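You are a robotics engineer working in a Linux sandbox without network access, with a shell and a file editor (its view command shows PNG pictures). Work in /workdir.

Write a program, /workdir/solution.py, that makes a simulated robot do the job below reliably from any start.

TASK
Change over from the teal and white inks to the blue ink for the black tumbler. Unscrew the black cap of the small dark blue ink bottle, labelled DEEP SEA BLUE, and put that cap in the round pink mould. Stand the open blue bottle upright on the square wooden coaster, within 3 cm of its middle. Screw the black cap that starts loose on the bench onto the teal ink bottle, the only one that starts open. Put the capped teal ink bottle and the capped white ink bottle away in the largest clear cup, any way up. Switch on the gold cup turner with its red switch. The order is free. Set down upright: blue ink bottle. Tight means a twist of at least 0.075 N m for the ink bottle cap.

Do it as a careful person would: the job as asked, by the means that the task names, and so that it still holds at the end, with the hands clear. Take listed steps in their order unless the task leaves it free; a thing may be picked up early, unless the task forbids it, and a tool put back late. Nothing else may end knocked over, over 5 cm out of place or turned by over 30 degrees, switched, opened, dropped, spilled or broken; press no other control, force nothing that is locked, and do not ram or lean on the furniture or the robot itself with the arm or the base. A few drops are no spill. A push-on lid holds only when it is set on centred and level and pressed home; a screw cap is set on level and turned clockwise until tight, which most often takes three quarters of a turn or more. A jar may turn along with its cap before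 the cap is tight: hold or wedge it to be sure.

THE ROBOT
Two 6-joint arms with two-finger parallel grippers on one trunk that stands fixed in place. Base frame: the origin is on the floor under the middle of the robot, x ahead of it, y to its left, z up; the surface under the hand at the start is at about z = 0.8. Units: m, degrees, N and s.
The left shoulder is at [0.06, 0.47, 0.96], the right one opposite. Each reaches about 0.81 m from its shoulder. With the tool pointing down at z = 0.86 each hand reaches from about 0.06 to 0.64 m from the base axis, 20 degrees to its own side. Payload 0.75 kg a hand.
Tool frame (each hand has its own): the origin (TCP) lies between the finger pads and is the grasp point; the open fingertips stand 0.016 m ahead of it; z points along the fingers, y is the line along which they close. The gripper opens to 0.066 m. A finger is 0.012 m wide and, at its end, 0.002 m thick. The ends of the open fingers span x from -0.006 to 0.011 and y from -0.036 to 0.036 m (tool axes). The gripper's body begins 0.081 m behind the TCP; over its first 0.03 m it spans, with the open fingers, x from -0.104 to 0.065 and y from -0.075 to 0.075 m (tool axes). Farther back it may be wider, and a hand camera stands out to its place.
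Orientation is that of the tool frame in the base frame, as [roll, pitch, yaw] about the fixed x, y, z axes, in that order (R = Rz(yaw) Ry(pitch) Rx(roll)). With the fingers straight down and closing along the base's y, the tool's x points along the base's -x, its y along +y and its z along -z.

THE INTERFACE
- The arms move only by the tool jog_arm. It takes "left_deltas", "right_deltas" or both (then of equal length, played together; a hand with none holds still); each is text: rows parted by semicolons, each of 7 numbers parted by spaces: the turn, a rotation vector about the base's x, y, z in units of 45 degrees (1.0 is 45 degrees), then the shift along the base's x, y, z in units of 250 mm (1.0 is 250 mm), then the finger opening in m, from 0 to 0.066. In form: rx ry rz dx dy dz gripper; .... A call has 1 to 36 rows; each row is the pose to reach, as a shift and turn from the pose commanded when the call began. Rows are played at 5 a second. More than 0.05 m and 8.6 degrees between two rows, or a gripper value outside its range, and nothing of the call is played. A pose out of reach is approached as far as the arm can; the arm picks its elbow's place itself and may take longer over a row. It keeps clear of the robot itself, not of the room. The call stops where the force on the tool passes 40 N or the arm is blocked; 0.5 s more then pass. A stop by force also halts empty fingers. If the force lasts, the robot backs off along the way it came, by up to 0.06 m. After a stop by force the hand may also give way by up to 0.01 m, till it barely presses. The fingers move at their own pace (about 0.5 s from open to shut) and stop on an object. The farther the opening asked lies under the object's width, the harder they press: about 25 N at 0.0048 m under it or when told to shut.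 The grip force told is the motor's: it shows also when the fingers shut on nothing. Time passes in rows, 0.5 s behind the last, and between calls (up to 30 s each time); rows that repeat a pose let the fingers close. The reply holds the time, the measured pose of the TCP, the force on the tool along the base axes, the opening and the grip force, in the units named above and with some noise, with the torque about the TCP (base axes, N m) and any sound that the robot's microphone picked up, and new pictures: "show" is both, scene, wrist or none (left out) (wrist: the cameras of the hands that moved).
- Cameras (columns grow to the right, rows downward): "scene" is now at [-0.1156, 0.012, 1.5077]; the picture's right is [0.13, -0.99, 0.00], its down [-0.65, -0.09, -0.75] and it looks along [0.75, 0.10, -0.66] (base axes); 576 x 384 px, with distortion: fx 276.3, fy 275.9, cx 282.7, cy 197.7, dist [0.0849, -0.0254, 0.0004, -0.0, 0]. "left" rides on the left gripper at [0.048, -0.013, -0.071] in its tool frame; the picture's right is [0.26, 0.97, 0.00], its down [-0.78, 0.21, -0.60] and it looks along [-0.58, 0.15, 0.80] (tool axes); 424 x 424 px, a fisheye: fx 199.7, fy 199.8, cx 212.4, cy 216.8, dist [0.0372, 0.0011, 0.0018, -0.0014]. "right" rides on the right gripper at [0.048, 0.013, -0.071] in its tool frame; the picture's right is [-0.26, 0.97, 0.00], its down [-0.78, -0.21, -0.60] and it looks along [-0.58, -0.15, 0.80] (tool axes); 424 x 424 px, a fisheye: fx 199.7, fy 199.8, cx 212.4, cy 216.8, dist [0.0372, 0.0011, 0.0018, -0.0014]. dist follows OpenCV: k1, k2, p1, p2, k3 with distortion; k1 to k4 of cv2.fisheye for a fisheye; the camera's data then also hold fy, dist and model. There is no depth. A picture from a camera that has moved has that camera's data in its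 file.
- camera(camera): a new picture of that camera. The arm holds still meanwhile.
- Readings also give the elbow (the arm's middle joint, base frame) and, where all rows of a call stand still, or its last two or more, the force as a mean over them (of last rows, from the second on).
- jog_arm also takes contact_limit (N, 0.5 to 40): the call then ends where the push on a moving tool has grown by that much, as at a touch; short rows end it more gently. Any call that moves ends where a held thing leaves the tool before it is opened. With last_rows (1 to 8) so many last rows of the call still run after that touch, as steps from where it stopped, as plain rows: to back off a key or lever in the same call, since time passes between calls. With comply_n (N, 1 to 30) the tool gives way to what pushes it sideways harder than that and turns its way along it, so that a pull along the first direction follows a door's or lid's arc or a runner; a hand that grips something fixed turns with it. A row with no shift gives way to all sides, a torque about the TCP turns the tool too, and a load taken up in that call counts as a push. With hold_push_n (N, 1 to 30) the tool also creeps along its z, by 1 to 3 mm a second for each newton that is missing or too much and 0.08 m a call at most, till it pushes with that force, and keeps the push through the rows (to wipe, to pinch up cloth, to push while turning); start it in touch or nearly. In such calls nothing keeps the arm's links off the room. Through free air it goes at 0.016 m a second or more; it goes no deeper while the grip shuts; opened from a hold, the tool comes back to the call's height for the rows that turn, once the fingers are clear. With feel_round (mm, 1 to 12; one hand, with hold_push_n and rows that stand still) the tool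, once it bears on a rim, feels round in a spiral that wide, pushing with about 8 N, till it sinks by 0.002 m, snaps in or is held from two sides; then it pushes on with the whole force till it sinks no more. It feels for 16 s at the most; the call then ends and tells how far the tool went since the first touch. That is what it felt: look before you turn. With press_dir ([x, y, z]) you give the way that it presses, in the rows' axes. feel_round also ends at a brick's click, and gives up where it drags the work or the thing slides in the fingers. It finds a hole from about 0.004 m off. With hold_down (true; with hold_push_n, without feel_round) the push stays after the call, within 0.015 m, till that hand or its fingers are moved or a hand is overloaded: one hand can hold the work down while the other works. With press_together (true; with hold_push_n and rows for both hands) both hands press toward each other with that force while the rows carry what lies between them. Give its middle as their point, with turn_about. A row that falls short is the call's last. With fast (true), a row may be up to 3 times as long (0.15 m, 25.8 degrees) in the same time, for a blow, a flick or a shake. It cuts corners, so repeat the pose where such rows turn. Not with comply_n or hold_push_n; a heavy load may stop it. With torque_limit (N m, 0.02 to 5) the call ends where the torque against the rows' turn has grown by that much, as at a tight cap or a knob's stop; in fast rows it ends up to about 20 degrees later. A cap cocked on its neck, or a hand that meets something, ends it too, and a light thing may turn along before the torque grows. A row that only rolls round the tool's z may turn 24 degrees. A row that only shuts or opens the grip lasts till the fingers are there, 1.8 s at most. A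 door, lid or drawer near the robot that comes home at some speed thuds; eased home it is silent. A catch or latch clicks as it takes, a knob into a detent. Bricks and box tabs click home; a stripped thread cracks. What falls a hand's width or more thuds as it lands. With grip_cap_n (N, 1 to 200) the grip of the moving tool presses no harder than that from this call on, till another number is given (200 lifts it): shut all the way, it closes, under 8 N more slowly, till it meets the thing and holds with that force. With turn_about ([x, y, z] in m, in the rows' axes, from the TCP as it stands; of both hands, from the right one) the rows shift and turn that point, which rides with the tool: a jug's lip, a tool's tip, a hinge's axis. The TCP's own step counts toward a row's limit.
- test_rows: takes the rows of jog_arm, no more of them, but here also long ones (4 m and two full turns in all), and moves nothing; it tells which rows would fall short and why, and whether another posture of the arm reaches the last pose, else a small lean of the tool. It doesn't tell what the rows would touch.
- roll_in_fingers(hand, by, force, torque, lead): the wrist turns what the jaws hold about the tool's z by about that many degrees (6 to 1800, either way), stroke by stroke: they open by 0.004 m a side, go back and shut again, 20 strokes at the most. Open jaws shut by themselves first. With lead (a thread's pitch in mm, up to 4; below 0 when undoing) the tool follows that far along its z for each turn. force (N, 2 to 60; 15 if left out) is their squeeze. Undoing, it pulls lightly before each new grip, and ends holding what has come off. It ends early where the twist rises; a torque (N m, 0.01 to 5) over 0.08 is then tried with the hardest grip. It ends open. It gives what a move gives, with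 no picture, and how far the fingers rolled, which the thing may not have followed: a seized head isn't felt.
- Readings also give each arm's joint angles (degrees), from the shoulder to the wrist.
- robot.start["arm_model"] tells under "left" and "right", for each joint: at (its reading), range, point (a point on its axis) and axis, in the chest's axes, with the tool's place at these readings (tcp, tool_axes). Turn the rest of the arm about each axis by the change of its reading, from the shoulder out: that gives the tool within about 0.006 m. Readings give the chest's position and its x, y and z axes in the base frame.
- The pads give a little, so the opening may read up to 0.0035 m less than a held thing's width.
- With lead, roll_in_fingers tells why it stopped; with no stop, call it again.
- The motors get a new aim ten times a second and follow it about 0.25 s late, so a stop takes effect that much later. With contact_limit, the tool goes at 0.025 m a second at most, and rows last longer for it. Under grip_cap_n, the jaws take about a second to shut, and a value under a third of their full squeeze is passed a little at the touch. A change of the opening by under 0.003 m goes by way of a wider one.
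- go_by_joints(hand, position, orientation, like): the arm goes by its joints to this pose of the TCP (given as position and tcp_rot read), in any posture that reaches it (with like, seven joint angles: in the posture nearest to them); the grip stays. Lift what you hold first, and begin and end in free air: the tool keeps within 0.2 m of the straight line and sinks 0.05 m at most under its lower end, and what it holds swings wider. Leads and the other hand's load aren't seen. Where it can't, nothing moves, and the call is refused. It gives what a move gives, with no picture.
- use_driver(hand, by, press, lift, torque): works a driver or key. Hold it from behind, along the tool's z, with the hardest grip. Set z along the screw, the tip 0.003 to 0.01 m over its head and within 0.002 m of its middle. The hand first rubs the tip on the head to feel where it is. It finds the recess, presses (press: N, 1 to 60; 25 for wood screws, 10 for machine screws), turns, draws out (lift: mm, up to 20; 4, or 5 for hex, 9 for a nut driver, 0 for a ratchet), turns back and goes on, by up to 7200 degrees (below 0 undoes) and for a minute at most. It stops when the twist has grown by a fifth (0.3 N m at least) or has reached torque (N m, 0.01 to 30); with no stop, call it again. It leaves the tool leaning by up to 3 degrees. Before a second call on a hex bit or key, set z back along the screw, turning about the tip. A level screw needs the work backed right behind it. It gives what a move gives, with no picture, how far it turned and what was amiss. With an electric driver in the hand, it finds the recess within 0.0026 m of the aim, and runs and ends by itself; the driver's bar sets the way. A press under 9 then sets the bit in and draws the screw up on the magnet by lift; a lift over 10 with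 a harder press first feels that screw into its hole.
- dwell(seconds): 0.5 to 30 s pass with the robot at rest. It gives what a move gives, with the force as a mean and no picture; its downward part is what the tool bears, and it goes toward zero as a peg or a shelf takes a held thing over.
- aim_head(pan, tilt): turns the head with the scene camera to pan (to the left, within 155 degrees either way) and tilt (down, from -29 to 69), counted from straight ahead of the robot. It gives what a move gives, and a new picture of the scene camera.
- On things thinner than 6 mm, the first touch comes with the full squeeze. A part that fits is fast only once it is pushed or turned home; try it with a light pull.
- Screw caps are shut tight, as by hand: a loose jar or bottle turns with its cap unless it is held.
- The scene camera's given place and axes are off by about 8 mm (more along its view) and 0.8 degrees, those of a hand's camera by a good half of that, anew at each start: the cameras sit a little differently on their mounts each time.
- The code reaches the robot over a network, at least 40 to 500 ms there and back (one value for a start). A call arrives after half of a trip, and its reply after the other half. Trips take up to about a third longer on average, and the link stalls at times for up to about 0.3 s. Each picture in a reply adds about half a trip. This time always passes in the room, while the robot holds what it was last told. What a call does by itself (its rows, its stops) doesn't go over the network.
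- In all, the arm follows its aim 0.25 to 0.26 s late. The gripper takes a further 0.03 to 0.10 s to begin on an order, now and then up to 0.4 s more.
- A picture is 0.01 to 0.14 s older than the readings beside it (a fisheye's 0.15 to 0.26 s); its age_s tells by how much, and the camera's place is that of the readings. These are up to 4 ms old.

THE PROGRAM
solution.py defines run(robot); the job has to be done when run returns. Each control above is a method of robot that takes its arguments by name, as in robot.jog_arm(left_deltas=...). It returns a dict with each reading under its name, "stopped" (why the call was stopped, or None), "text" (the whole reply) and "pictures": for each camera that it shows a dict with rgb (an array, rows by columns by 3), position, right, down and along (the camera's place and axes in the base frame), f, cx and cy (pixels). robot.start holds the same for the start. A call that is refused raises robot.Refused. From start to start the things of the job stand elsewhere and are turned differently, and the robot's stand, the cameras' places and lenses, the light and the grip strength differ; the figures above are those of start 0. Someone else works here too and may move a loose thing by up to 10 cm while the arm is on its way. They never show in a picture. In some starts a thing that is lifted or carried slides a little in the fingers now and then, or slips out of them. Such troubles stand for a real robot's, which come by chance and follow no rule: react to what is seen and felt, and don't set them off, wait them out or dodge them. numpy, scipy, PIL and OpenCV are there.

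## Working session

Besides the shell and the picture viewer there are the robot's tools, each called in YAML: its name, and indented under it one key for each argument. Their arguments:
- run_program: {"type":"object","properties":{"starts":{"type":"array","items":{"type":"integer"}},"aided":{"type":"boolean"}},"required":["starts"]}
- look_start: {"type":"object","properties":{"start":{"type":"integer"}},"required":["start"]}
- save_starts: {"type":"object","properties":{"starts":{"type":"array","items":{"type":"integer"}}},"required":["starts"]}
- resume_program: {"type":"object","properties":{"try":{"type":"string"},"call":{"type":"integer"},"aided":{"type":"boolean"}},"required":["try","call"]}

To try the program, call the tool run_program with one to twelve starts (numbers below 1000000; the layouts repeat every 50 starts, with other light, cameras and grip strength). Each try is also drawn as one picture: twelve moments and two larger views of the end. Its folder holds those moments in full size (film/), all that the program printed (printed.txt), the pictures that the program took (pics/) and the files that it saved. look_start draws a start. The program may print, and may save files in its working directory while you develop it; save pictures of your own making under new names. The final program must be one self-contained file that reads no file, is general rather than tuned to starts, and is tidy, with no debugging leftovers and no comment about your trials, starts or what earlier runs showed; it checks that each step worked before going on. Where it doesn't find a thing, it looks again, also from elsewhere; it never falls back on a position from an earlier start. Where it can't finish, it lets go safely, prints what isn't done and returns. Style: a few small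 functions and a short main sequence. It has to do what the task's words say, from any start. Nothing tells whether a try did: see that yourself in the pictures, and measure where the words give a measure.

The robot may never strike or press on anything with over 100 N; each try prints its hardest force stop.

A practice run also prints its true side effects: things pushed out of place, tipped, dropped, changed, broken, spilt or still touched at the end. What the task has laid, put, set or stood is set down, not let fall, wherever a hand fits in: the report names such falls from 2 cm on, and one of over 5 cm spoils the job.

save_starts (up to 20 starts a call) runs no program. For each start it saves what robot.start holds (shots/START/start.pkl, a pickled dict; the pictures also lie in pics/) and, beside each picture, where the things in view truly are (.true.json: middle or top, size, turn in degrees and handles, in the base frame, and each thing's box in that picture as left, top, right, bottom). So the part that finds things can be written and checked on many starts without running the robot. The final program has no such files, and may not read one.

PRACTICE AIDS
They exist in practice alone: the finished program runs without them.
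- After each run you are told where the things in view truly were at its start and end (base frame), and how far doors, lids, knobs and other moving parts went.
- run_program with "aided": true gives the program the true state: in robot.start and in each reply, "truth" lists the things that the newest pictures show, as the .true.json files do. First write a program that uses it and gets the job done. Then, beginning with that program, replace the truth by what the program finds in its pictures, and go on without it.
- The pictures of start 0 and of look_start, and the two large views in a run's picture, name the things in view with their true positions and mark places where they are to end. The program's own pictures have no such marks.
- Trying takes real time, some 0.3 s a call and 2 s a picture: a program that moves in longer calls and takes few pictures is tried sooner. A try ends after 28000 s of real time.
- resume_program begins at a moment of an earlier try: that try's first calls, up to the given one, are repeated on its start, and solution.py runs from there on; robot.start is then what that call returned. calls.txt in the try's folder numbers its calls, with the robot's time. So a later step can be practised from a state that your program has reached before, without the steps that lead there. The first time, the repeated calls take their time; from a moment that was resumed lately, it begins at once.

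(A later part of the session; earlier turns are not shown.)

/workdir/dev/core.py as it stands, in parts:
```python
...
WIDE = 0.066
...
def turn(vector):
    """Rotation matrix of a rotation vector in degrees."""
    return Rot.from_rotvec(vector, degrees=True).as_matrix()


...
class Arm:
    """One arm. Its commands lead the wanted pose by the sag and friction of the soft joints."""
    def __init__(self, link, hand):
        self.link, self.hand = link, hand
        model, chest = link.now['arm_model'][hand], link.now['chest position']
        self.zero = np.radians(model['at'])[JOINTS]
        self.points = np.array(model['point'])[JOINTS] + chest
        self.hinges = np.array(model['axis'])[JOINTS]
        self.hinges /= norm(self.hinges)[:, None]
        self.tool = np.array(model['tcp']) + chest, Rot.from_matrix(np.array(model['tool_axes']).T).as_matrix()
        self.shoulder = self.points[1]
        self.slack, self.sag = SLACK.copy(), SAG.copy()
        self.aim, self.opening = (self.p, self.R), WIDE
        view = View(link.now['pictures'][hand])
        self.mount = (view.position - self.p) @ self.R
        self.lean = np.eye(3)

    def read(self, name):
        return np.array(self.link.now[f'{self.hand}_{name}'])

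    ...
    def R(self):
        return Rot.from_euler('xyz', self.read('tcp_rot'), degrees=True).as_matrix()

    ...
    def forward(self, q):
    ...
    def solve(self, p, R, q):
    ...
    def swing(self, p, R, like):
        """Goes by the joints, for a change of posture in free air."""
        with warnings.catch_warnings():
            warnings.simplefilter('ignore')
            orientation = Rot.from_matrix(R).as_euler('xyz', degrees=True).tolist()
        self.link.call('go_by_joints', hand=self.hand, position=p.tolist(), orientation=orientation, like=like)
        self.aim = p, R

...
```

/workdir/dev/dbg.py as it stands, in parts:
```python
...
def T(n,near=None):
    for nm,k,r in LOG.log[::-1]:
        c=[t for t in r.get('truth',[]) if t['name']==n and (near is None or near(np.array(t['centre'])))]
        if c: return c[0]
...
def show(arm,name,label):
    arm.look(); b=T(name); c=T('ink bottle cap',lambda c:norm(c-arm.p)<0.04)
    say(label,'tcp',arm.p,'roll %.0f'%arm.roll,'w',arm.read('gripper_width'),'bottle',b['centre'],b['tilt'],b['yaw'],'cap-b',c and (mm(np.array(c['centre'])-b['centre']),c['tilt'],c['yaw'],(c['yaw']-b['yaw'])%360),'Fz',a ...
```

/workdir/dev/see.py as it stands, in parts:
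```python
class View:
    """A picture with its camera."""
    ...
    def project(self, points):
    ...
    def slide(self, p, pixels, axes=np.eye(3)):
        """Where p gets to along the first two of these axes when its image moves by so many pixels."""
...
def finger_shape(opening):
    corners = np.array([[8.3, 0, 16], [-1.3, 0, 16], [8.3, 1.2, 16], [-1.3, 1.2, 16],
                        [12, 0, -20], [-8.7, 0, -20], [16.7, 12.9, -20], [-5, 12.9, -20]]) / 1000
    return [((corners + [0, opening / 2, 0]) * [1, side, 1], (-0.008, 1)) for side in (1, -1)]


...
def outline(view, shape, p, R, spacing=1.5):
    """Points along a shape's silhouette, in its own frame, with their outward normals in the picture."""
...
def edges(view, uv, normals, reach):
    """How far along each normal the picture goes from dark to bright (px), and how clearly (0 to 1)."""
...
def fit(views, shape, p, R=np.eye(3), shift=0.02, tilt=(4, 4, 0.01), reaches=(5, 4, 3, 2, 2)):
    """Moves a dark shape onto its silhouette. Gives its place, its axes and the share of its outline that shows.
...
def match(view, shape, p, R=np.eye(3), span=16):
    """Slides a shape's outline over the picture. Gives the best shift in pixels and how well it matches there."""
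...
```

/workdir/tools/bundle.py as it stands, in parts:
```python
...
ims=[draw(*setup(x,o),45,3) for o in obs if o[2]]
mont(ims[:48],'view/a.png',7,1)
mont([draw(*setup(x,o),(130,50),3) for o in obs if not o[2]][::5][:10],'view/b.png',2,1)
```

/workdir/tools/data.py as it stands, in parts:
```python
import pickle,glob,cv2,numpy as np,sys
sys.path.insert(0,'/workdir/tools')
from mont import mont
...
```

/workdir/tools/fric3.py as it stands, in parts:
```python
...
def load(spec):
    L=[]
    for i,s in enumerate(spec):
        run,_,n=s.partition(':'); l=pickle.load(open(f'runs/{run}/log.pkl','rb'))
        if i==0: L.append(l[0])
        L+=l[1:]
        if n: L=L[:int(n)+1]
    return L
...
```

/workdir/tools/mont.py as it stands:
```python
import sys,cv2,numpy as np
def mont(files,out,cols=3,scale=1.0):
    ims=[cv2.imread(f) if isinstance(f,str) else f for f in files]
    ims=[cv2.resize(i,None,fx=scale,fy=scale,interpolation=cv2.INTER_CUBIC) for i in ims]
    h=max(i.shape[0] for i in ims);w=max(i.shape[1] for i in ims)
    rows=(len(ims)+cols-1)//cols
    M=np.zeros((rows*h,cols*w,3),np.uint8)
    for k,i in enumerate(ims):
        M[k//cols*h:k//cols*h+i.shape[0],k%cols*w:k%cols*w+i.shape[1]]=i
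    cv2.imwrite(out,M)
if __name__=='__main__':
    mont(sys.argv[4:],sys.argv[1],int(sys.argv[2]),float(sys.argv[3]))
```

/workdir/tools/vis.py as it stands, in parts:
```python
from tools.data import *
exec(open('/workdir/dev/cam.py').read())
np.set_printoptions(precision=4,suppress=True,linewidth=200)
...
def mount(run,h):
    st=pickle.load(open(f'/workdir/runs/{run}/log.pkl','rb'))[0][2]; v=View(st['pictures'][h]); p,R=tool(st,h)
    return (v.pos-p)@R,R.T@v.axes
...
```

```bash
cd /workdir; for s in 0 26 50 76; do echo "== $s"; cut -c1-210 runs/014_start$s/debug.txt | sed 's/ bottle / b /; s/array//'; done
```

```text
== 0
[4 4s] calib left [-2.   4.9  1.5] [-9 -7] 0.81 1.0
[5 4s] calib right [ 2.8 -0.3 -1.8] [2 4] 0.96 0.94
[11 16s] locate [ 0.3278 -0.0207  0.7992] [ 2.2 -0.1  0. ] scores 0.98 0.86 0.86
[14 18s]   down 0.11 miss [-0.1  1.2 -8.4] drift [-0.4 -0.2 -0. ] in tool [ 0.9  0.5 -8.4] 0.75
[16 20s]   down 0.092 miss [-0.7 -0.   1.8] drift [-0.2  0.  -0. ] in tool [ 0.1 -0.5  1.8] 0.8
[16 20s] drift [-0.5 -0.2 -0. ]
[23 32s] locate [0.3697 0.1348 0.797 ] [0.2 1.5 0. ] scores 1.0 1.0 1.0
[26 37s]   down 0.06 miss [ 0.7  0.1 -1. ] drift [ 0.8 -2.3  0.1] in tool [-1.8 -1.6 -1.1] 0.7
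[28 39s]   down 0.035 miss [ 0.  -0.1 -0.2] drift [ 0.4 -0.6  0.3] in tool [-0.6 -0.1 -0.5] 0.54
[30 41s]   down 0.024 miss [ 0.   0.2 -0.5] drift [ 0.2 -0.2  0.7] in tool [-0.4 -0.1 -1.2] 0.49
[32 43s]   down 0.0195 miss [-0.4  0.4 -0.5] drift [-0.2  0.   1. ] in tool [-0.4 -0.1 -1.5] 0.75
[33 45s] width 0.0208 held [-0.4 -0.1 18. ]
[40 55s] again [-0.  -0.4 -0. ] 0.8652462512254715
[42 58s] rim 0.092 miss [-1.   0.5 -1.7] tcp [ 0.3262 -0.0251  0.9073] roll -161 w 0.0205 b [0.326, -0.028, 0.843] 0 -60.0 cap-b (([-1.,  0., 63.]), 1, 57.0, 117.0) Fz 3.9 Mz -0.03
[44 61s] rim 0.08 miss [ 0.6 -0.5  1.1] tcp [ 0.3278 -0.0256  0.8982] roll -161 w 0.0205 b [0.326, -0.028, 0.843] 0 -60.0 cap-b (([ 0.,  0., 54.]), 1, 57.0, 117.0) Fz -0.2 Mz 0.02
[46 63s] rim 0.073 miss [-0.4  0.6 -0.1] tcp [ 0.3268 -0.0242  0.89  ] roll -161 w 0.0205 b [0.326, -0.028, 0.843] 0 -60.0 cap-b (([-1.,  1., 46.]), 1, 57.0, 117.0) Fz 1.5 Mz 0.0
[48 65s] rim 0.066 miss [-0.3 -0.4  0.9] tcp [ 0.3269 -0.025   0.884 ] roll -161 w 0.0205 b [0.326, -0.028, 0.843] 0 -60.0 cap-b (([-1.,  0., 40.]), 0, 57.0, 117.0) Fz 8.0 Mz 0.03
[50 67s] push miss [-0.7  0.6 -3.6] tcp [ 0.3265 -0.0237  0.8764] roll -161 w 0.0201 b [0.325, -0.027, 0.843] 2 -59.0 cap-b (([ 0.,  1., 33.]), 2, 59.0, 118.0) Fz 10.4 Mz 0.0
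[52 69s] push miss [-0.3  0.1  0.1] tcp [ 0.3269 -0.0242  0.8762] roll -161 w 0.0202 b [0.326, -0.027, 0.843] 1 -59.0 cap-b (([-1.,  0., 33.]), 1, 60.0, 119.0) Fz 8.3 Mz 0.03
[54 71s] spin tcp [ 0.3274 -0.0242  0.8757] roll -97 w 0.0202 b [0.326, -0.027, 0.843] 1 -63.0 cap-b (([ 0.,  0., 32.]), 1, -3.0, 60.0) Fz 7.0 Mz 0.01
[56 73s] spin tcp [ 0.3275 -0.0245  0.8753] roll -33 w 0.0201 b [0.326, -0.027, 0.843] 1 -68.0 cap-b (([ 0., -1., 32.]), 1, -67.0, 1.0) Fz 5.9 Mz 0.08
[58 75s] spin tcp [ 0.327  -0.0247  0.8746] roll 31 w 0.0201 b [0.326, -0.027, 0.843] 1 -69.0 cap-b (([-1., -1., 31.]), 2, -131.0, 298.0) Fz 6.1 Mz 0.06
[60 77s] spin tcp [ 0.327  -0.0246  0.8741] roll 95 w 0.0201 b [0.326, -0.027, 0.843] 1 -72.0 cap-b (([-1., -1., 31.]), 1, 165.0, 237.0) Fz 8.9 Mz 0.07
[62 79s] spin tcp [ 0.3275 -0.0245  0.8739] roll 159 w 0.0201 b [0.326, -0.027, 0.843] 1 -74.0 cap-b (([ 0.,  0., 30.]), 1, 101.0, 175.0) Fz 8.0 Mz 0.05
== 26
[4 4s] calib left [-0.6 -1.  -3.3] [ 2 -3] 0.89 0.96
[5 4s] calib right [-2.4 -3.  -4.2] [  4 -10] 0.99 0.99
[11 13s] locate [0.2722 0.089  0.798 ] [-0.2 -2.8  0. ] scores 0.74 0.77 0.83
[14 15s]   down 0.11 miss [-0.8 -0.4  0.8] drift [-2.  -0.1 -0.1] in tool [-0.4  1.2  0.8] 0.77
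[16 17s]   down 0.092 miss [ 0.8 -0.  -0. ] drift [-1.5 -0.3 -0. ] in tool [-0.1  2.4 -0.1] 0.71
[16 17s] drift [-3.5 -0.4 -0.1]
[23 26s] locate [0.3278 0.123  0.7981] [ 0.8 -2.3  0. ] scores 1.0 1.0 1.0
[26 31s]   down 0.06 miss [-0.5  0.4 -0.1] drift [-4.8 -1.5  0. ] in tool [ 1.1 -4.6 -0.3] 1.0
[28 33s]   down 0.035 miss [0.9 0.6 0.6] drift [-1.7 -0.6  0.3] in tool [ 0.7 -2.8  0.2] 0.97
[30 35s]   down 0.024 miss [-0.   0.4 -0.3] drift [-0.8 -0.2  0.6] in tool [ 0.  -0.9 -0.9] 0.99
[32 36s]   down 0.0195 miss [-1.3 -0.4  0.4] drift [-0.5 -0.4  0.3] in tool [-0.4  0.7  0.1] 1.0
[33 38s] width 0.0202 held [-0.3  0.6 19.6]
[41 47s] again [ 0.1 -0.2 -0. ] 0.7487067763621991
[43 50s] rim 0.092 miss [ 0.2  0.8 -1.3] tcp [0.2637 0.0893 0.9081] roll -163 w 0.0202 b [0.266, 0.098, 0.843] 0 150.0 cap-b (([-1.,  1., 63.]), 2, 62.0, 272.0) Fz -2.4 Mz 0.0
[45 51s] rim 0.08 miss [ 0.7 -0.3 -1. ] tcp [0.2647 0.0882 0.8964] roll -163 w 0.0202 b [0.266, 0.098, 0.843] 0 150.0 cap-b (([ 0.,  0., 51.]), 1, 62.0, 272.0) Fz 1.4 Mz 0.03
[47 53s] rim 0.073 miss [ 1.2  1.5 -0.5] tcp [0.2656 0.0899 0.8899] roll -163 w 0.0202 b [0.266, 0.098, 0.843] 0 150.0 cap-b (([ 1.,  2., 45.]), 2, 62.0, 272.0) Fz -2.0 Mz -0.01
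[49 55s] rim 0.066 miss [ 0.6 -0.9  2.3] tcp [0.2653 0.0875 0.8857] roll -163 w 0.0202 b [0.266, 0.097, 0.843] 1 150.0 cap-b (([ 1.,  1., 40.]), 1, 62.0, 272.0) Fz 3.8 Mz 0.01
[51 56s] push miss [-0.9  1.8 -3. ] tcp [0.2642 0.0902 0.8787] roll -163 w 0.0202 b [0.266, 0.1, 0.843] 1 150.0 cap-b (([ 0.,  0., 34.]), 2, 62.0, 272.0) Fz 6.2 Mz -0.05
[53 58s] push miss [-0.1 -0.2  1. ] tcp [0.265  0.0882 0.8774] roll -163 w 0.0202 b [0.265, 0.1, 0.843] 4 151.0 cap-b (([ 1., -2., 33.]), 4, 63.0, 272.0) Fz 16.0 Mz 0.06
[55 60s] spin tcp [0.2636 0.088  0.8769] roll -99 w 0.0202 b [0.266, 0.099, 0.843] 3 141.0 cap-b (([-1., -1., 32.]), 3, -1.0, 218.0) Fz 12.1 Mz 0.1
[57 61s] spin tcp [0.2643 0.0881 0.8766] roll -35 w 0.0202 b [0.267, 0.098, 0.843] 2 126.0 cap-b (([-2.,  0., 32.]), 2, -65.0, 169.0) Fz 11.9 Mz 0.02
[59 63s] spin tcp [0.2653 0.0885 0.8765] roll 29 w 0.0202 b [0.267, 0.098, 0.843] 2 117.0 cap-b (([ 0.,  1., 32.]), 2, -128.0, 115.0) Fz 10.3 Mz 0.1
[61 65s] spin tcp [0.265  0.0884 0.8761] roll 93 w 0.0202 b [0.265, 0.098, 0.843] 2 104.0 cap-b (([ 1.,  1., 31.]), 2, 168.0, 64.0) Fz 9.8 Mz 0.03
[63 66s] spin tcp [0.2641 0.0869 0.8754] roll 157 w 0.0202 b [0.265, 0.098, 0.843] 2 102.0 cap-b (([ 0., -1., 31.]), 2, 104.0, 2.0) Fz 13.5 Mz 0.04
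[65 68s] lifted tcp [0.264  0.0853 0.8953] roll 157 w 0.0202 b [0.264, 0.096, 0.863] 2 102.0 cap-b (([ 1., -1., 31.]), 2, 104.0, 2.0) Fz -0.8 Mz 0.01
[69 74s] M tcp [0.3213 0.1006 1.0459] roll -0 w 0.0202 b [0.321, 0.107, 1.013] 1 -93.0 cap-b (([ 0.,  1., 31.]), 1, -92.0, 1.0) Fz -5.2 Mz 0.04
== 50
[4 4s] calib left [-0.1  2.1  1.9] [-4  0] 0.98 0.99
[5 4s] calib right [ 2.1 -3.3 -4.9] [ 8 -1] 0.74 0.9
[13 19s] locate [ 0.3257 -0.0209  0.8003] [2.1 0.8 0. ] scores 0.98 0.85 0.65
[16 21s]   down 0.11 miss [ 0.1  1.  -9.2] drift [ 0.5 -0.6 -0.1] in tool [ 1.2 -0.1 -9.3] 0.69
[18 23s]   down 0.092 miss [-0.4  0.4  0.5] drift [ 0.  -0.1 -0. ] in tool [ 0.6 -0.3  0.5] 0.54
[18 23s] drift [ 0.5 -0.8 -0.1]
[25 34s] locate [0.3697 0.1352 0.7993] [1.3 0.7 0. ] scores 1.0 1.0 1.0
[28 40s]   down 0.06 miss [ 0.1 -0.6 -1.4] drift [ 1.1 -2.1  0.2] in tool [-1.7 -0.2 -1.6] 1.0
[30 42s]   down 0.035 miss [-0.8  0.4  0.2] drift [-0.1 -0.4  0.3] in tool [-1.1  0.  -0.1] 1.0
[32 44s]   down 0.024 miss [-0.2  0.1  0.4] drift [ 0.1 -0.2  0.3] in tool [-0.5  0.   0.1] 0.99
[34 46s]   down 0.0195 miss [ 0.5 -0.5  0.7] drift [ 0.2 -0.2  0.1] in tool [0.4 0.  0.6] 0.97
[35 48s] width 0.0207 held [ 0.5  0.  20.1]
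[42 57s] again [-0.2  0.1 -0. ] 0.8733725116607991
[44 60s] rim 0.092 miss [-0.9  0.8 -4.2] tcp [ 0.3267 -0.0246  0.908 ] roll -160 w 0.0207 b [0.326, -0.028, 0.843] 0 -60.0 cap-b (([-1.,  0., 61.]), 2, 56.0, 116.0) Fz 0.7 Mz 0.03
[46 62s] rim 0.08 miss [ 0.5 -0.2 -2.7] tcp [ 0.3279 -0.0252  0.8975] roll -160 w 0.0207 b [0.326, -0.028, 0.843] 0 -60.0 cap-b (([ 0., -1., 53.]), 1, 56.0, 116.0) Fz -5.7 Mz 0.01
[48 64s] rim 0.073 miss [ 0.2 -0.1  2.6] tcp [ 0.3275 -0.0249  0.8958] roll -160 w 0.0207 b [0.326, -0.028, 0.843] 0 -60.0 cap-b (([ 0., -1., 49.]), 1, 56.0, 116.0) Fz -5.9 Mz -0.01
[50 66s] rim 0.066 miss [ 0.3 -0.3  1.2] tcp [ 0.3275 -0.0248  0.8874] roll -160 w 0.0207 b [0.326, -0.028, 0.843] 0 -60.0 cap-b (([ 0.,  0., 41.]), 1, 56.0, 116.0) Fz 3.0 Mz 0.01
[52 68s] push miss [-0.3  0.9 -4.3] tcp [ 0.3268 -0.0233  0.8791] roll -160 w 0.0207 b [0.325, -0.026, 0.843] 1 -60.0 cap-b (([ 0., -1., 32.]), 1, 56.0, 116.0) Fz 8.0 Mz -0.01
[54 70s] push miss [-0.2  1.   0.1] tcp [ 0.3269 -0.0232  0.8793] roll -160 w 0.0207 b [0.325, -0.026, 0.843] 1 -60.0 cap-b (([ 0., -1., 33.]), 1, 56.0, 116.0) Fz -0.8 Mz 0.0
[56 72s] spin tcp [ 0.327  -0.0226  0.8798] roll -96 w 0.0207 b [0.324, -0.025, 0.844] 1 -107.0 cap-b (([ 1., -1., 32.]), 1, -8.0, 99.0) Fz -5.8 Mz 0.02
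[58 74s] spin tcp [ 0.327  -0.0227  0.8802] roll -32 w 0.0207 b [0.324, -0.025, 0.844] 2 -171.0 cap-b (([ 1.,  0., 33.]), 2, -71.0, 100.0) Fz -0.8 Mz 0.03
[60 76s] spin tcp [ 0.3274 -0.0228  0.8803] roll 32 w 0.0207 b [0.325, -0.025, 0.844] 2 125.0 cap-b (([ 1.,  0., 33.]), 2, -135.0, 100.0) Fz 0.8 Mz 0.0
[62 78s] spin tcp [ 0.327  -0.0228  0.8794] roll 96 w 0.0207 b [0.326, -0.025, 0.843] 1 71.0 cap-b (([ 0.,  0., 33.]), 1, 161.0, 90.0) Fz 0.5 Mz 0.05
[64 80s] spin tcp [ 0.3267 -0.0232  0.8792] roll 160 w 0.0207 b [0.326, -0.026, 0.843] 1 7.0 cap-b (([ 0.,  0., 33.]), 1, 97.0, 90.0) Fz -3.0 Mz 0.01
[66 82s] lifted tcp [ 0.3273 -0.0234  0.8955] roll 160 w 0.0207 b [0.326, -0.027, 0.86] 1 7.0 cap-b (([ 0.,  0., 32.]), 1, 97.0, 90.0) Fz -1.4 Mz 0.0
[69 87s] M tcp [0.3194 0.1006 1.0456] roll 0 w 0.0207 b [0.317, 0.099, 1.01] 2 173.0 cap-b (([ 0., -1., 32.]), 2, -97.0, 90.0) Fz 3.0 Mz 0.01
== 76
[4 4s] calib left [-2.5  2.7 -3.1] [-4 -9] 0.99 0.98
[5 4s] calib right [-2.5 -3.4 -0.1] [ 5 -7] 0.94 0.98
[11 16s] locate [0.2732 0.0901 0.7992] [ 0.7 -3.1  0. ] scores 0.77 0.78 0.72
[14 19s]   down 0.11 miss [ 1.1 -0.5 -0.6] drift [-2.  -0.6 -0.1] in tool [-0.3  3.1 -0.7] 0.75
[16 21s]   down 0.092 miss [-0.5 -0.8 -0.7] drift [-1.9  0.  -0.1] in tool [-1.1  1.2 -0.7] 0.69
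[16 21s] drift [-3.9 -0.6 -0.2]
[23 33s] locate [0.3278 0.1219 0.8008] [ 0.3 -4.1 -0. ] scores 1.0 0.98 0.99
[26 39s]   down 0.06 miss [-0.3 -0.4  0.9] drift [-5.1 -1.1 -0.3] in tool [ 2.4 -4.3  0.9] 0.96
[28 41s]   down 0.035 miss [2.1 1.2 1.3] drift [-1.5 -0.4  0.1] in tool [ 0.9 -4.   1. ] 0.94
[30 44s]   down 0.024 miss [-1.2  0.4  0. ] drift [-1.3 -0.4  0.1] in tool [-0.5 -0.6 -0.1] 0.9
[32 46s]   down 0.0195 miss [ 0.1  0.5 -0.7] drift [-0.5  0.1  0.2] in tool [-0.  -0.7 -0.9] 0.84
[33 48s] width 0.0203 held [ 0.  -0.7 18.6]
[43 62s] again [-0.3  0.1 -0. ] 0.858504748592774
[45 65s] rim 0.092 miss [1.3 1.5 0.7] tcp [0.2643 0.09   0.9101] roll -163 w 0.0203 b [0.266, 0.098, 0.843] 0 150.0 cap-b (([-1.,  2., 64.]), 2, 62.0, 272.0) Fz -0.7 Mz -0.04
[47 68s] rim 0.08 miss [ 0.5 -0.5 -1.1] tcp [0.2642 0.0881 0.8963] roll -164 w 0.0203 b [0.266, 0.098, 0.843] 0 150.0 cap-b (([-1.,  0., 51.]), 1, 63.0, 273.0) Fz 0.7 Mz 0.0
[49 70s] rim 0.073 miss [ 0.3  0.8 -1.3] tcp [0.2643 0.0895 0.8892] roll -163 w 0.0203 b [0.266, 0.098, 0.843] 0 150.0 cap-b (([-1.,  2., 44.]), 2, 62.0, 272.0) Fz 0.1 Mz -0.04
[51 73s] rim 0.066 miss [-0.4 -0.3  2.4] tcp [0.264  0.0885 0.8859] roll -164 w 0.0203 b [0.266, 0.098, 0.843] 0 150.0 cap-b (([-1.,  1., 40.]), 1, 63.0, 273.0) Fz 4.6 Mz 0.04
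[53 75s] push miss [ 0.4 -1.   3.6] tcp [0.2652 0.0878 0.8855] roll -164 w 0.0203 b [0.267, 0.097, 0.843] 1 150.0 cap-b (([-1.,  1., 40.]), 1, 63.0, 273.0) Fz 9.5 Mz 0.05
[55 77s] push miss [-0.3 -0.3  3.7] tcp [0.2645 0.0885 0.8852] roll -163 w 0.0203 b [0.266, 0.098, 0.843] 0 150.0 cap-b (([ 0.,  1., 40.]), 1, 64.0, 274.0) Fz 7.7 Mz 0.02
[57 79s] spin tcp [0.2634 0.0899 0.8779] roll -100 w 0.0202 b [0.264, 0.101, 0.843] 2 133.0 cap-b (([ 1.,  0., 33.]), 2, 1.0, 228.0) Fz 6.9 Mz 0.12
[59 82s] spin tcp [0.2634 0.0898 0.8777] roll -36 w 0.0202 b [0.264, 0.101, 0.844] 3 117.0 cap-b (([ 1., -1., 31.]), 3, -63.0, 180.0) Fz 5.6 Mz 0.14
[61 84s] spin tcp [0.2625 0.0899 0.8771] roll 28 w 0.0202 b [0.263, 0.101, 0.843] 3 110.0 cap-b (([ 1., -2., 32.]), 3, -127.0, 123.0) Fz 11.6 Mz 0.13
[63 86s] spin tcp [0.2622 0.0898 0.8768] roll 92 w 0.0202 b [0.264, 0.101, 0.843] 2 86.0 cap-b (([-1., -1., 32.]), 2, 168.0, 82.0) Fz 5.3 Mz 0.05
[65 88s] spin tcp [0.2626 0.0893 0.8766] roll 156 w 0.0202 b [0.264, 0.1, 0.843] 1 36.0 cap-b (([ 0.,  0., 31.]), 1, 104.0, 68.0) Fz 9.4 Mz 0.11
[67 90s] lifted tcp [0.2623 0.0881 0.8939] roll 156 w 0.0202 b [0.263, 0.099, 0.861] 1 36.0 cap-b (([ 0., -1., 31.]), 1, 104.0, 68.0) Fz -2.7 Mz 0.05
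[71 97s] M tcp [0.3209 0.0988 1.0453] roll -0 w 0.0202 b [0.321, 0.107, 1.011] 2 -160.0 cap-b (([ 0., -1., 32.]), 2, -92.0, 68.0) Fz -4.2 Mz 0.04
```

```bash
cd /workdir && cat > tools/lab.py <<'E'
import sys,pickle,glob
sys.path.insert(0,'/workdir/tools')
from mont import mont
import os
exec(''.join(open('/workdir/dev/'+f).read() for f in ('core.py','see.py')))
np.set_printoptions(precision=4,suppress=True,linewidth=200)
def mm(v): return np.round(np.asarray(v)*1000,1)
class Fake:
    def __init__(s,start): s.now=dict(start)
def replay(run):
    """yields (i,name,args,reply,link,arms)"""
    L=pickle.load(open(f'/workdir/runs/{run}/log.pkl','rb')); link=Fake(L[0][2]); arms={h:Arm(link,h) for h in('left','right')}
    for i,(n,k,r) in enumerate(L):
        link.now.update(r); yield i,n,k,r,link,arms
def bgr(v,gamma=0.8): return (255*(np.clip(v.rgb[:,:,::-1],0,255)/255.)**gamma).astype(np.uint8)
def draw(v,shape,p,R,half=45,k=4,centre=None,gamma=0.7):
    P,n=outline(v,shape,p,R); uv=v.project(p+P@R.T); d,w=edges(v,uv,n,2)
    c=np.clip(np.round((uv.min(0)+uv.max(0))/2 if centre is None else centre),0,600).astype(int)
    hx,hy=np.broadcast_to(half,2)
    im=cv2.copyMakeBorder(bgr(v,gamma),400,800,400,800,0)[c[1]+400-hy:c[1]+400+hy,c[0]+400-hx:c[0]+400+hx]
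    im=cv2.resize(im,None,fx=k,fy=k,interpolation=cv2.INTER_CUBIC)
    for u,a,b in zip(uv,d,w):
        q=((u-c+[hx,hy]+.5)*k-.5); cv2.circle(im,tuple(int(round(x)) for x in q),1,(0,255,0) if abs(a)<1 and b>.4 else (0,0,255),-1)
    return im
def label(im,t): cv2.putText(im,str(t),(4,14),0,.5,(0,255,255)); return im
def handview(arm,r): return View(r['pictures'][arm.hand],arm.p+arm.R@arm.mount)
def calib(arm,view):
    shape=finger_shape(WIDE); px,sc=match(view,shape,arm.p,arm.R,20)
    p,_,score=fit([view],shape,view.slide(arm.p,px,arm.R),arm.R,0.01,0.01,(10,8,6,4,3,2,2))
    arm.mount=arm.mount+(arm.p-p)@arm.R
E
python - <<'E'
from tools.lab import *
ims=[]
for i,n,k,r,link,A in replay('014_start26'):
    if i in(4,5): a=A[k['camera']]; calib(a,handview(a,r))
    t=k.get('tag','')
    if t[:3] in('see',): v=handview(A['left'],r); ims.append(label(draw(v,finger_shape(WIDE),A['right'].p,A['right'].R,212,1,(212,212)),t))
    if t[:6]=='holder' : ims.append(bgr(handview(A['right'],r)))
mont(ims,'view/a.png',4,1.1)
E
```

```text
(no output)
```

View /workdir/view/a.png

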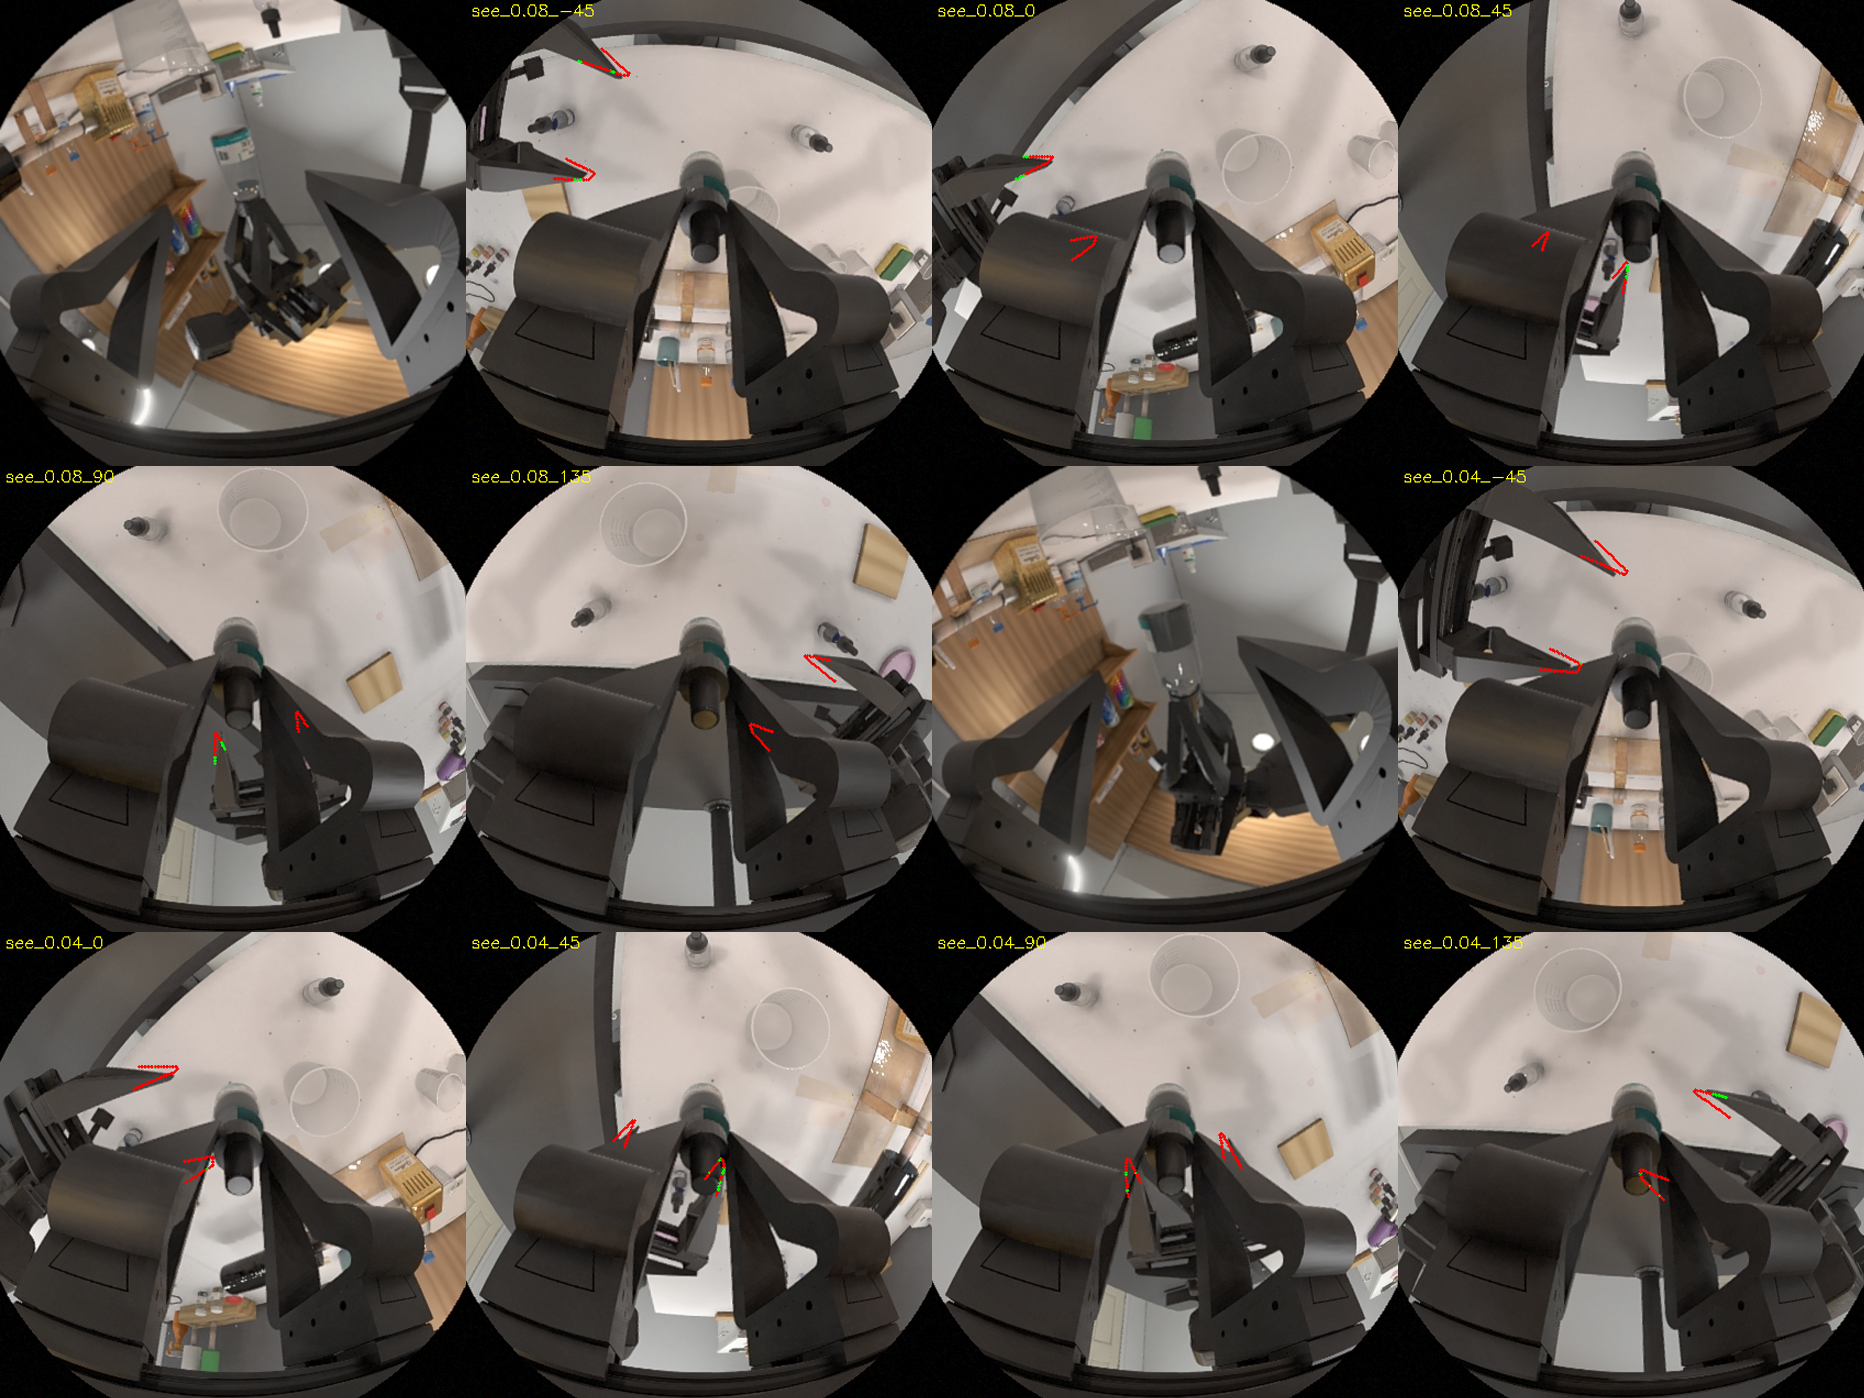

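```bash
cd /workdir && cat > tools/joints.py <<'E'
from tools.lab import *
np.set_printoptions(formatter={'float':lambda x:'%6.2f'%x})
run,h,lo,hi=sys.argv[1],sys.argv[2],int(sys.argv[3]),int(sys.argv[4])
for i,n,k,r,link,A in replay(run):
    a=A[h]
    if i==0: pc,Rc=a.p,a.R; qp=a.q; zp=a.p[2]
    if h+'_deltas' in k:
        rows=np.array([x.split() for x in k[h+'_deltas'].split(';')],float)
        P=[(pc+v[3:6]*.25,turn(v[:3]*45)@Rc) for v in rows]; pc,Rc=P[-1]
    elif n=='go_by_joints' and k['hand']==h:
        pc=np.array(k['position']);Rc=Rot.from_euler('xyz',k['orientation'],degrees=True).as_matrix(); P=[(pc,Rc)]
    else: continue
    q=a.q; s=[1,2,4]
    if lo<=i<=hi: print('%3d'%i,'n%2d'%len(P),'dz %6.1f'%((a.p[2]-zp)*1000),'q',np.degrees(q)[[1,2]],'dq',np.degrees(q-qp)[s],'e_hold',np.degrees(a.solve(*P[max(-2,-len(P))],q)-q)[s],'e_end',np.degrees(a.solve(pc,Rc,q)-q)[s],'tau',(a.forward(q)[2][:3].T@a.read('ft_force'))[[1,2]])
    qp=q; zp=a.p[2]
E
python -m tools.joints 014_start0 left 5 52; echo; python -m tools.joints 014_start50 left 5 54
```

```text
  6 n21 dz -133.0 q [ 54.72  16.34] dq [ 74.94 -83.72   7.17] e_hold [  2.00  -4.84   2.32] e_end [  1.09  -4.63   2.27] tau [ -0.68  -0.02]
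  7 n 5 dz  -48.3 q [ 49.04  36.74] dq [ -5.68  20.40 -14.22] e_hold [ -3.02  -0.10  -0.07] e_end [ -1.79  -0.66   0.11] tau [  3.88   4.11]
  8 n 5 dz    2.7 q [ 48.98  36.33] dq [ -0.06  -0.41   0.21] e_hold [ -1.77  -0.18  -0.16] e_end [ -1.77  -0.18  -0.16] tau [ -3.80  -5.68]
 10 n 6 dz    0.2 q [ 48.95  36.36] dq [ -0.04   0.03  -0.01] e_hold [ -1.81  -0.06  -0.27] e_end [ -1.81  -0.06  -0.27] tau [  0.93   0.31]
 13 n 6 dz  -36.2 q [ 50.97  39.49] dq [  2.03   3.13  -2.36] e_hold [ -0.16  -0.34   0.10] e_end [ -1.40  -0.88   0.27] tau [  2.40   2.67]
 15 n 4 dz   -7.8 q [ 49.72  43.33] dq [ -1.25   3.84  -3.66] e_hold [ -2.52  -0.68   0.31] e_end [ -1.40  -1.16   0.44] tau [  2.58   3.16]
 17 n 5 dz   45.9 q [ 50.03  33.97] dq [  0.31  -9.36   9.40] e_hold [ -0.45  -0.35  -0.19] e_end [ -1.48   0.03  -0.26] tau [ -0.13  -0.18]
 18 n10 dz   -3.1 q [ 50.06  34.53] dq [  0.03   0.55  -0.36] e_hold [ -1.38  -0.76   0.30] e_end [ -1.38  -0.76   0.30] tau [  4.77   5.48]
 19 n 9 dz   -5.8 q [ 24.02  81.50] dq [-26.04  46.97 -21.61] e_hold [ -2.30  -0.28   0.19] e_end [ -1.50  -0.49   0.21] tau [ -0.13  -2.45]
 20 n 6 dz    0.2 q [ 24.00  81.49] dq [ -0.02  -0.01   0.23] e_hold [ -1.51  -0.44  -0.08] e_end [ -1.51  -0.44  -0.08] tau [  2.87   3.91]
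 22 n 6 dz    0.3 q [ 23.98  81.46] dq [ -0.02  -0.03  -0.07] e_hold [ -1.46  -0.45   0.05] e_end [ -1.46  -0.45   0.05] tau [ -0.32  -2.61]
 24 n 4 dz    0.3 q [ 24.02  81.34] dq [  0.04  -0.12   0.08] e_hold [ -1.50  -0.33  -0.03] e_end [ -1.50  -0.33  -0.03] tau [ -0.04  -1.62]
 25 n11 dz  -74.7 q [ 28.81  88.67] dq [  4.80   7.34 -12.23] e_hold [ -0.35   0.09  -0.26] e_end [ -1.14  -0.12  -0.25] tau [ -0.71  -0.96]
 27 n 6 dz  -24.1 q [ 31.20  89.72] dq [  2.39   1.05  -3.63] e_hold [ -0.29   0.03  -0.22] e_end [ -1.02  -0.23  -0.15] tau [ -0.06   0.76]
 29 n 5 dz  -11.0 q [ 32.35  90.10] dq [  1.15   0.37  -1.52] e_hold [ -0.33   0.01  -0.22] e_end [ -1.05  -0.27  -0.13] tau [ -0.55   0.17]
 31 n 4 dz   -3.8 q [ 32.65  90.41] dq [  0.30   0.31  -0.72] e_hold [ -0.25  -0.19  -0.04] e_end [ -0.95  -0.48   0.06] tau [  0.29   0.27]
 33 n 4 dz    0.0 q [ 32.65  90.41] dq [  0.00  -0.00   0.00] e_hold [ -0.95  -0.48   0.06] e_end [ -0.95  -0.48   0.06] tau [  0.27   0.41]
 35 n 8 dz  122.1 q [ 23.32  80.76] dq [ -9.33  -9.65  18.99] e_hold [ -2.52  -0.63   0.11] e_end [ -1.81  -0.37   0.04] tau [  1.37   0.09]
 37 n 9 dz   23.0 q [ 51.58  26.48] dq [ 28.26 -54.28  26.67] e_hold [ -0.77   0.47  -0.58] e_end [ -1.64   0.70  -0.66] tau [  3.31   4.59]
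 38 n10 dz   -2.4 q [ 51.62  26.87] dq [  0.04   0.39  -0.23] e_hold [ -1.85   0.63  -0.66] e_end [ -1.85   0.63  -0.66] tau [ -1.06  -1.49]
 39 n 4 dz  -26.0 q [ 49.58  35.79] dq [ -2.05   8.92  -6.91] e_hold [ -3.19   0.37  -0.35] e_end [ -2.39   0.31  -0.34] tau [  0.94  -0.24]
 41 n10 dz  -26.5 q [ 50.57  38.97] dq [  1.00   3.18  -4.01] e_hold [ -0.64  -0.05  -0.22] e_end [ -1.50  -0.18  -0.17] tau [ -3.16  -4.76]
 43 n 6 dz   -9.1 q [ 50.47  40.91] dq [ -0.11   1.93  -2.27] e_hold [ -3.11   0.42  -0.35] e_end [ -2.26   0.33  -0.29] tau [ -0.71  -2.71]
 45 n 6 dz   -8.2 q [ 50.24  42.90] dq [ -0.22   1.99  -1.55] e_hold [ -2.25  -0.10  -0.15] e_end [ -1.84  -0.25  -0.07] tau [ -2.25  -4.80]
 47 n 5 dz   -6.0 q [ 50.37  43.80] dq [  0.13   0.90  -1.25] e_hold [ -0.48   0.02  -0.13] e_end [ -1.35  -0.07  -0.06] tau [ -6.44  -8.01]
 49 n 5 dz   -7.6 q [ 50.51  45.00] dq [  0.14   1.19  -1.02] e_hold [ -0.14  -0.30   0.27] e_end [ -0.14  -0.30   0.27] tau [ -7.04  -6.32]
 51 n 4 dz   -0.2 q [ 50.47  45.11] dq [ -0.04   0.11  -0.29] e_hold [  0.03  -0.15  -0.08] e_end [  0.03  -0.15  -0.08] tau [ -4.68  -2.48]

  6 n21 dz -141.8 q [ 55.30  16.89] dq [ 75.29 -82.93   6.54] e_hold [  0.50  -3.57   1.65] e_end [ -0.18  -3.84   1.84] tau [  2.42   1.71]
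  7 n 4 dz    7.8 q [ 57.23  11.45] dq [  1.93  -5.44   2.81] e_hold [ -0.86   1.54  -1.13] e_end [ -1.54   0.98  -0.75] tau [ -0.07   0.57]
  8 n 5 dz  -42.3 q [ 49.33  35.18] dq [ -7.90  23.73 -15.93] e_hold [ -3.24   1.28  -0.84] e_end [ -2.01   0.72  -0.66] tau [  0.95   1.28]
  9 n 4 dz   -5.9 q [ 49.18  36.59] dq [ -0.15   1.41  -0.86] e_hold [ -3.15   0.19  -0.16] e_end [ -1.92  -0.37   0.03] tau [ -0.30  -1.64]
 10 n 5 dz    0.2 q [ 49.22  36.49] dq [  0.03  -0.10   0.07] e_hold [ -1.99  -0.19  -0.11] e_end [ -1.99  -0.19  -0.11] tau [  4.32   4.58]
 12 n 6 dz   -0.6 q [ 49.21  36.62] dq [ -0.01   0.13  -0.03] e_hold [ -2.06  -0.19  -0.20] e_end [ -2.06  -0.19  -0.20] tau [  4.19   4.33]
 15 n 6 dz  -31.9 q [ 51.98  37.51] dq [  2.77   0.89  -0.72] e_hold [ -0.64   0.52  -0.43] e_end [ -1.87  -0.02  -0.27] tau [  3.84   4.90]
 17 n 4 dz   -8.3 q [ 50.72  41.47] dq [ -1.26   3.96  -3.77] e_hold [ -2.82  -0.07  -0.11] e_end [ -1.77  -0.63   0.07] tau [  4.07   4.82]
 19 n 5 dz   45.7 q [ 50.89  32.40] dq [  0.17  -9.08   8.87] e_hold [ -0.65  -0.51   0.12] e_end [ -1.64  -0.03  -0.03] tau [ -3.86  -5.10]
 20 n10 dz   -3.3 q [ 50.85  33.12] dq [ -0.04   0.72  -0.30] e_hold [ -1.47  -1.01   0.48] e_end [ -1.47  -1.01   0.48] tau [  2.32   2.39]
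 21 n 9 dz   -3.9 q [ 24.12  81.06] dq [-26.73  47.94 -21.80] e_hold [ -2.25  -0.05  -0.02] e_end [ -1.46  -0.41   0.11] tau [  1.03   0.34]
 22 n 6 dz    0.1 q [ 24.09  81.09] dq [ -0.03   0.03   0.03] e_hold [ -1.46  -0.39   0.02] e_end [ -1.46  -0.39   0.02] tau [  0.36  -1.10]
 24 n 6 dz    0.2 q [ 24.14  80.96] dq [  0.05  -0.12   0.04] e_hold [ -1.49  -0.31   0.04] e_end [ -1.49  -0.31   0.04] tau [ -1.22  -3.07]
 26 n 4 dz    0.0 q [ 24.11  81.01] dq [ -0.03   0.05  -0.12] e_hold [ -1.45  -0.36   0.17] e_end [ -1.45  -0.36   0.17] tau [ -1.25  -4.16]
 27 n11 dz  -73.5 q [ 28.75  88.35] dq [  4.64   7.33 -12.18] e_hold [ -0.51   0.17  -0.05] e_end [ -1.24  -0.15   0.04] tau [ -1.83  -3.93]
 29 n 6 dz  -23.3 q [ 31.07  89.33] dq [  2.32   0.99  -3.10] e_hold [ -0.38   0.14  -0.37] e_end [ -1.07  -0.21  -0.28] tau [  0.85   2.48]
 31 n 5 dz  -10.5 q [ 32.03  89.93] dq [  0.96   0.60  -1.86] e_hold [ -0.28   0.02  -0.18] e_end [ -0.97  -0.33  -0.04] tau [ -1.39  -2.13]
 33 n 4 dz   -3.9 q [ 32.55  89.86] dq [  0.52  -0.08  -0.54] e_hold [ -0.29  -0.16  -0.19] e_end [ -1.00  -0.27  -0.06] tau [ -1.39  -1.71]
 35 n 4 dz   -0.1 q [ 32.49  89.99] dq [ -0.06   0.13  -0.17] e_hold [ -0.94  -0.39   0.11] e_end [ -0.94  -0.39   0.11] tau [ -1.58  -2.48]
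 37 n 7 dz  120.2 q [ 23.31  80.54] dq [ -9.19  -9.45  18.63] e_hold [ -2.39  -0.77   0.33] e_end [ -1.67  -0.44   0.20] tau [  0.27  -2.39]
 39 n 9 dz   20.5 q [ 51.40  27.07] dq [ 28.09 -53.47  26.28] e_hold [  0.00  -1.46   0.57] e_end [ -0.84  -1.15   0.42] tau [ -2.89  -3.90]
 40 n 9 dz    2.2 q [ 51.20  27.01] dq [ -0.20  -0.05  -0.02] e_hold [ -0.83  -0.74   0.17] e_end [ -0.83  -0.74   0.17] tau [ -3.75  -3.91]
 41 n 4 dz  -27.0 q [ 49.36  35.75] dq [ -1.85   8.74  -6.71] e_hold [ -2.52  -0.30   0.01] e_end [ -1.61  -0.72   0.19] tau [  4.53   5.06]
 43 n10 dz  -28.0 q [ 51.45  37.15] dq [  2.09   1.40  -2.79] e_hold [ -0.58  -0.23  -0.22] e_end [ -1.45  -0.58  -0.07] tau [ -0.54  -0.76]
 45 n 5 dz  -10.5 q [ 51.33  39.38] dq [ -0.12   2.23  -2.49] e_hold [ -3.18   0.24  -0.30] e_end [ -2.37  -0.10  -0.13] tau [  3.66   3.12]
 47 n 5 dz   -1.7 q [ 50.49  41.28] dq [ -0.84   1.90  -1.57] e_hold [ -2.62  -0.05  -0.15] e_end [ -1.74  -0.46   0.03] tau [  4.32   5.00]
 49 n 6 dz   -8.4 q [ 50.71  42.47] dq [  0.22   1.19  -1.31] e_hold [ -0.28   0.03  -0.13] e_end [ -1.12  -0.37   0.04] tau [ -2.71  -3.92]
 51 n 5 dz   -8.3 q [ 50.95  43.62] dq [  0.24   1.15  -0.88] e_hold [ -0.07  -0.23   0.15] e_end [ -0.07  -0.23   0.15] tau [ -4.65  -2.78]
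 53 n 4 dz    0.2 q [ 50.93  43.62] dq [ -0.02  -0.00   0.02] e_hold [ -2.32   0.36  -0.58] e_end [ -2.32   0.36  -0.58] tau [ -0.64  -2.80]
```

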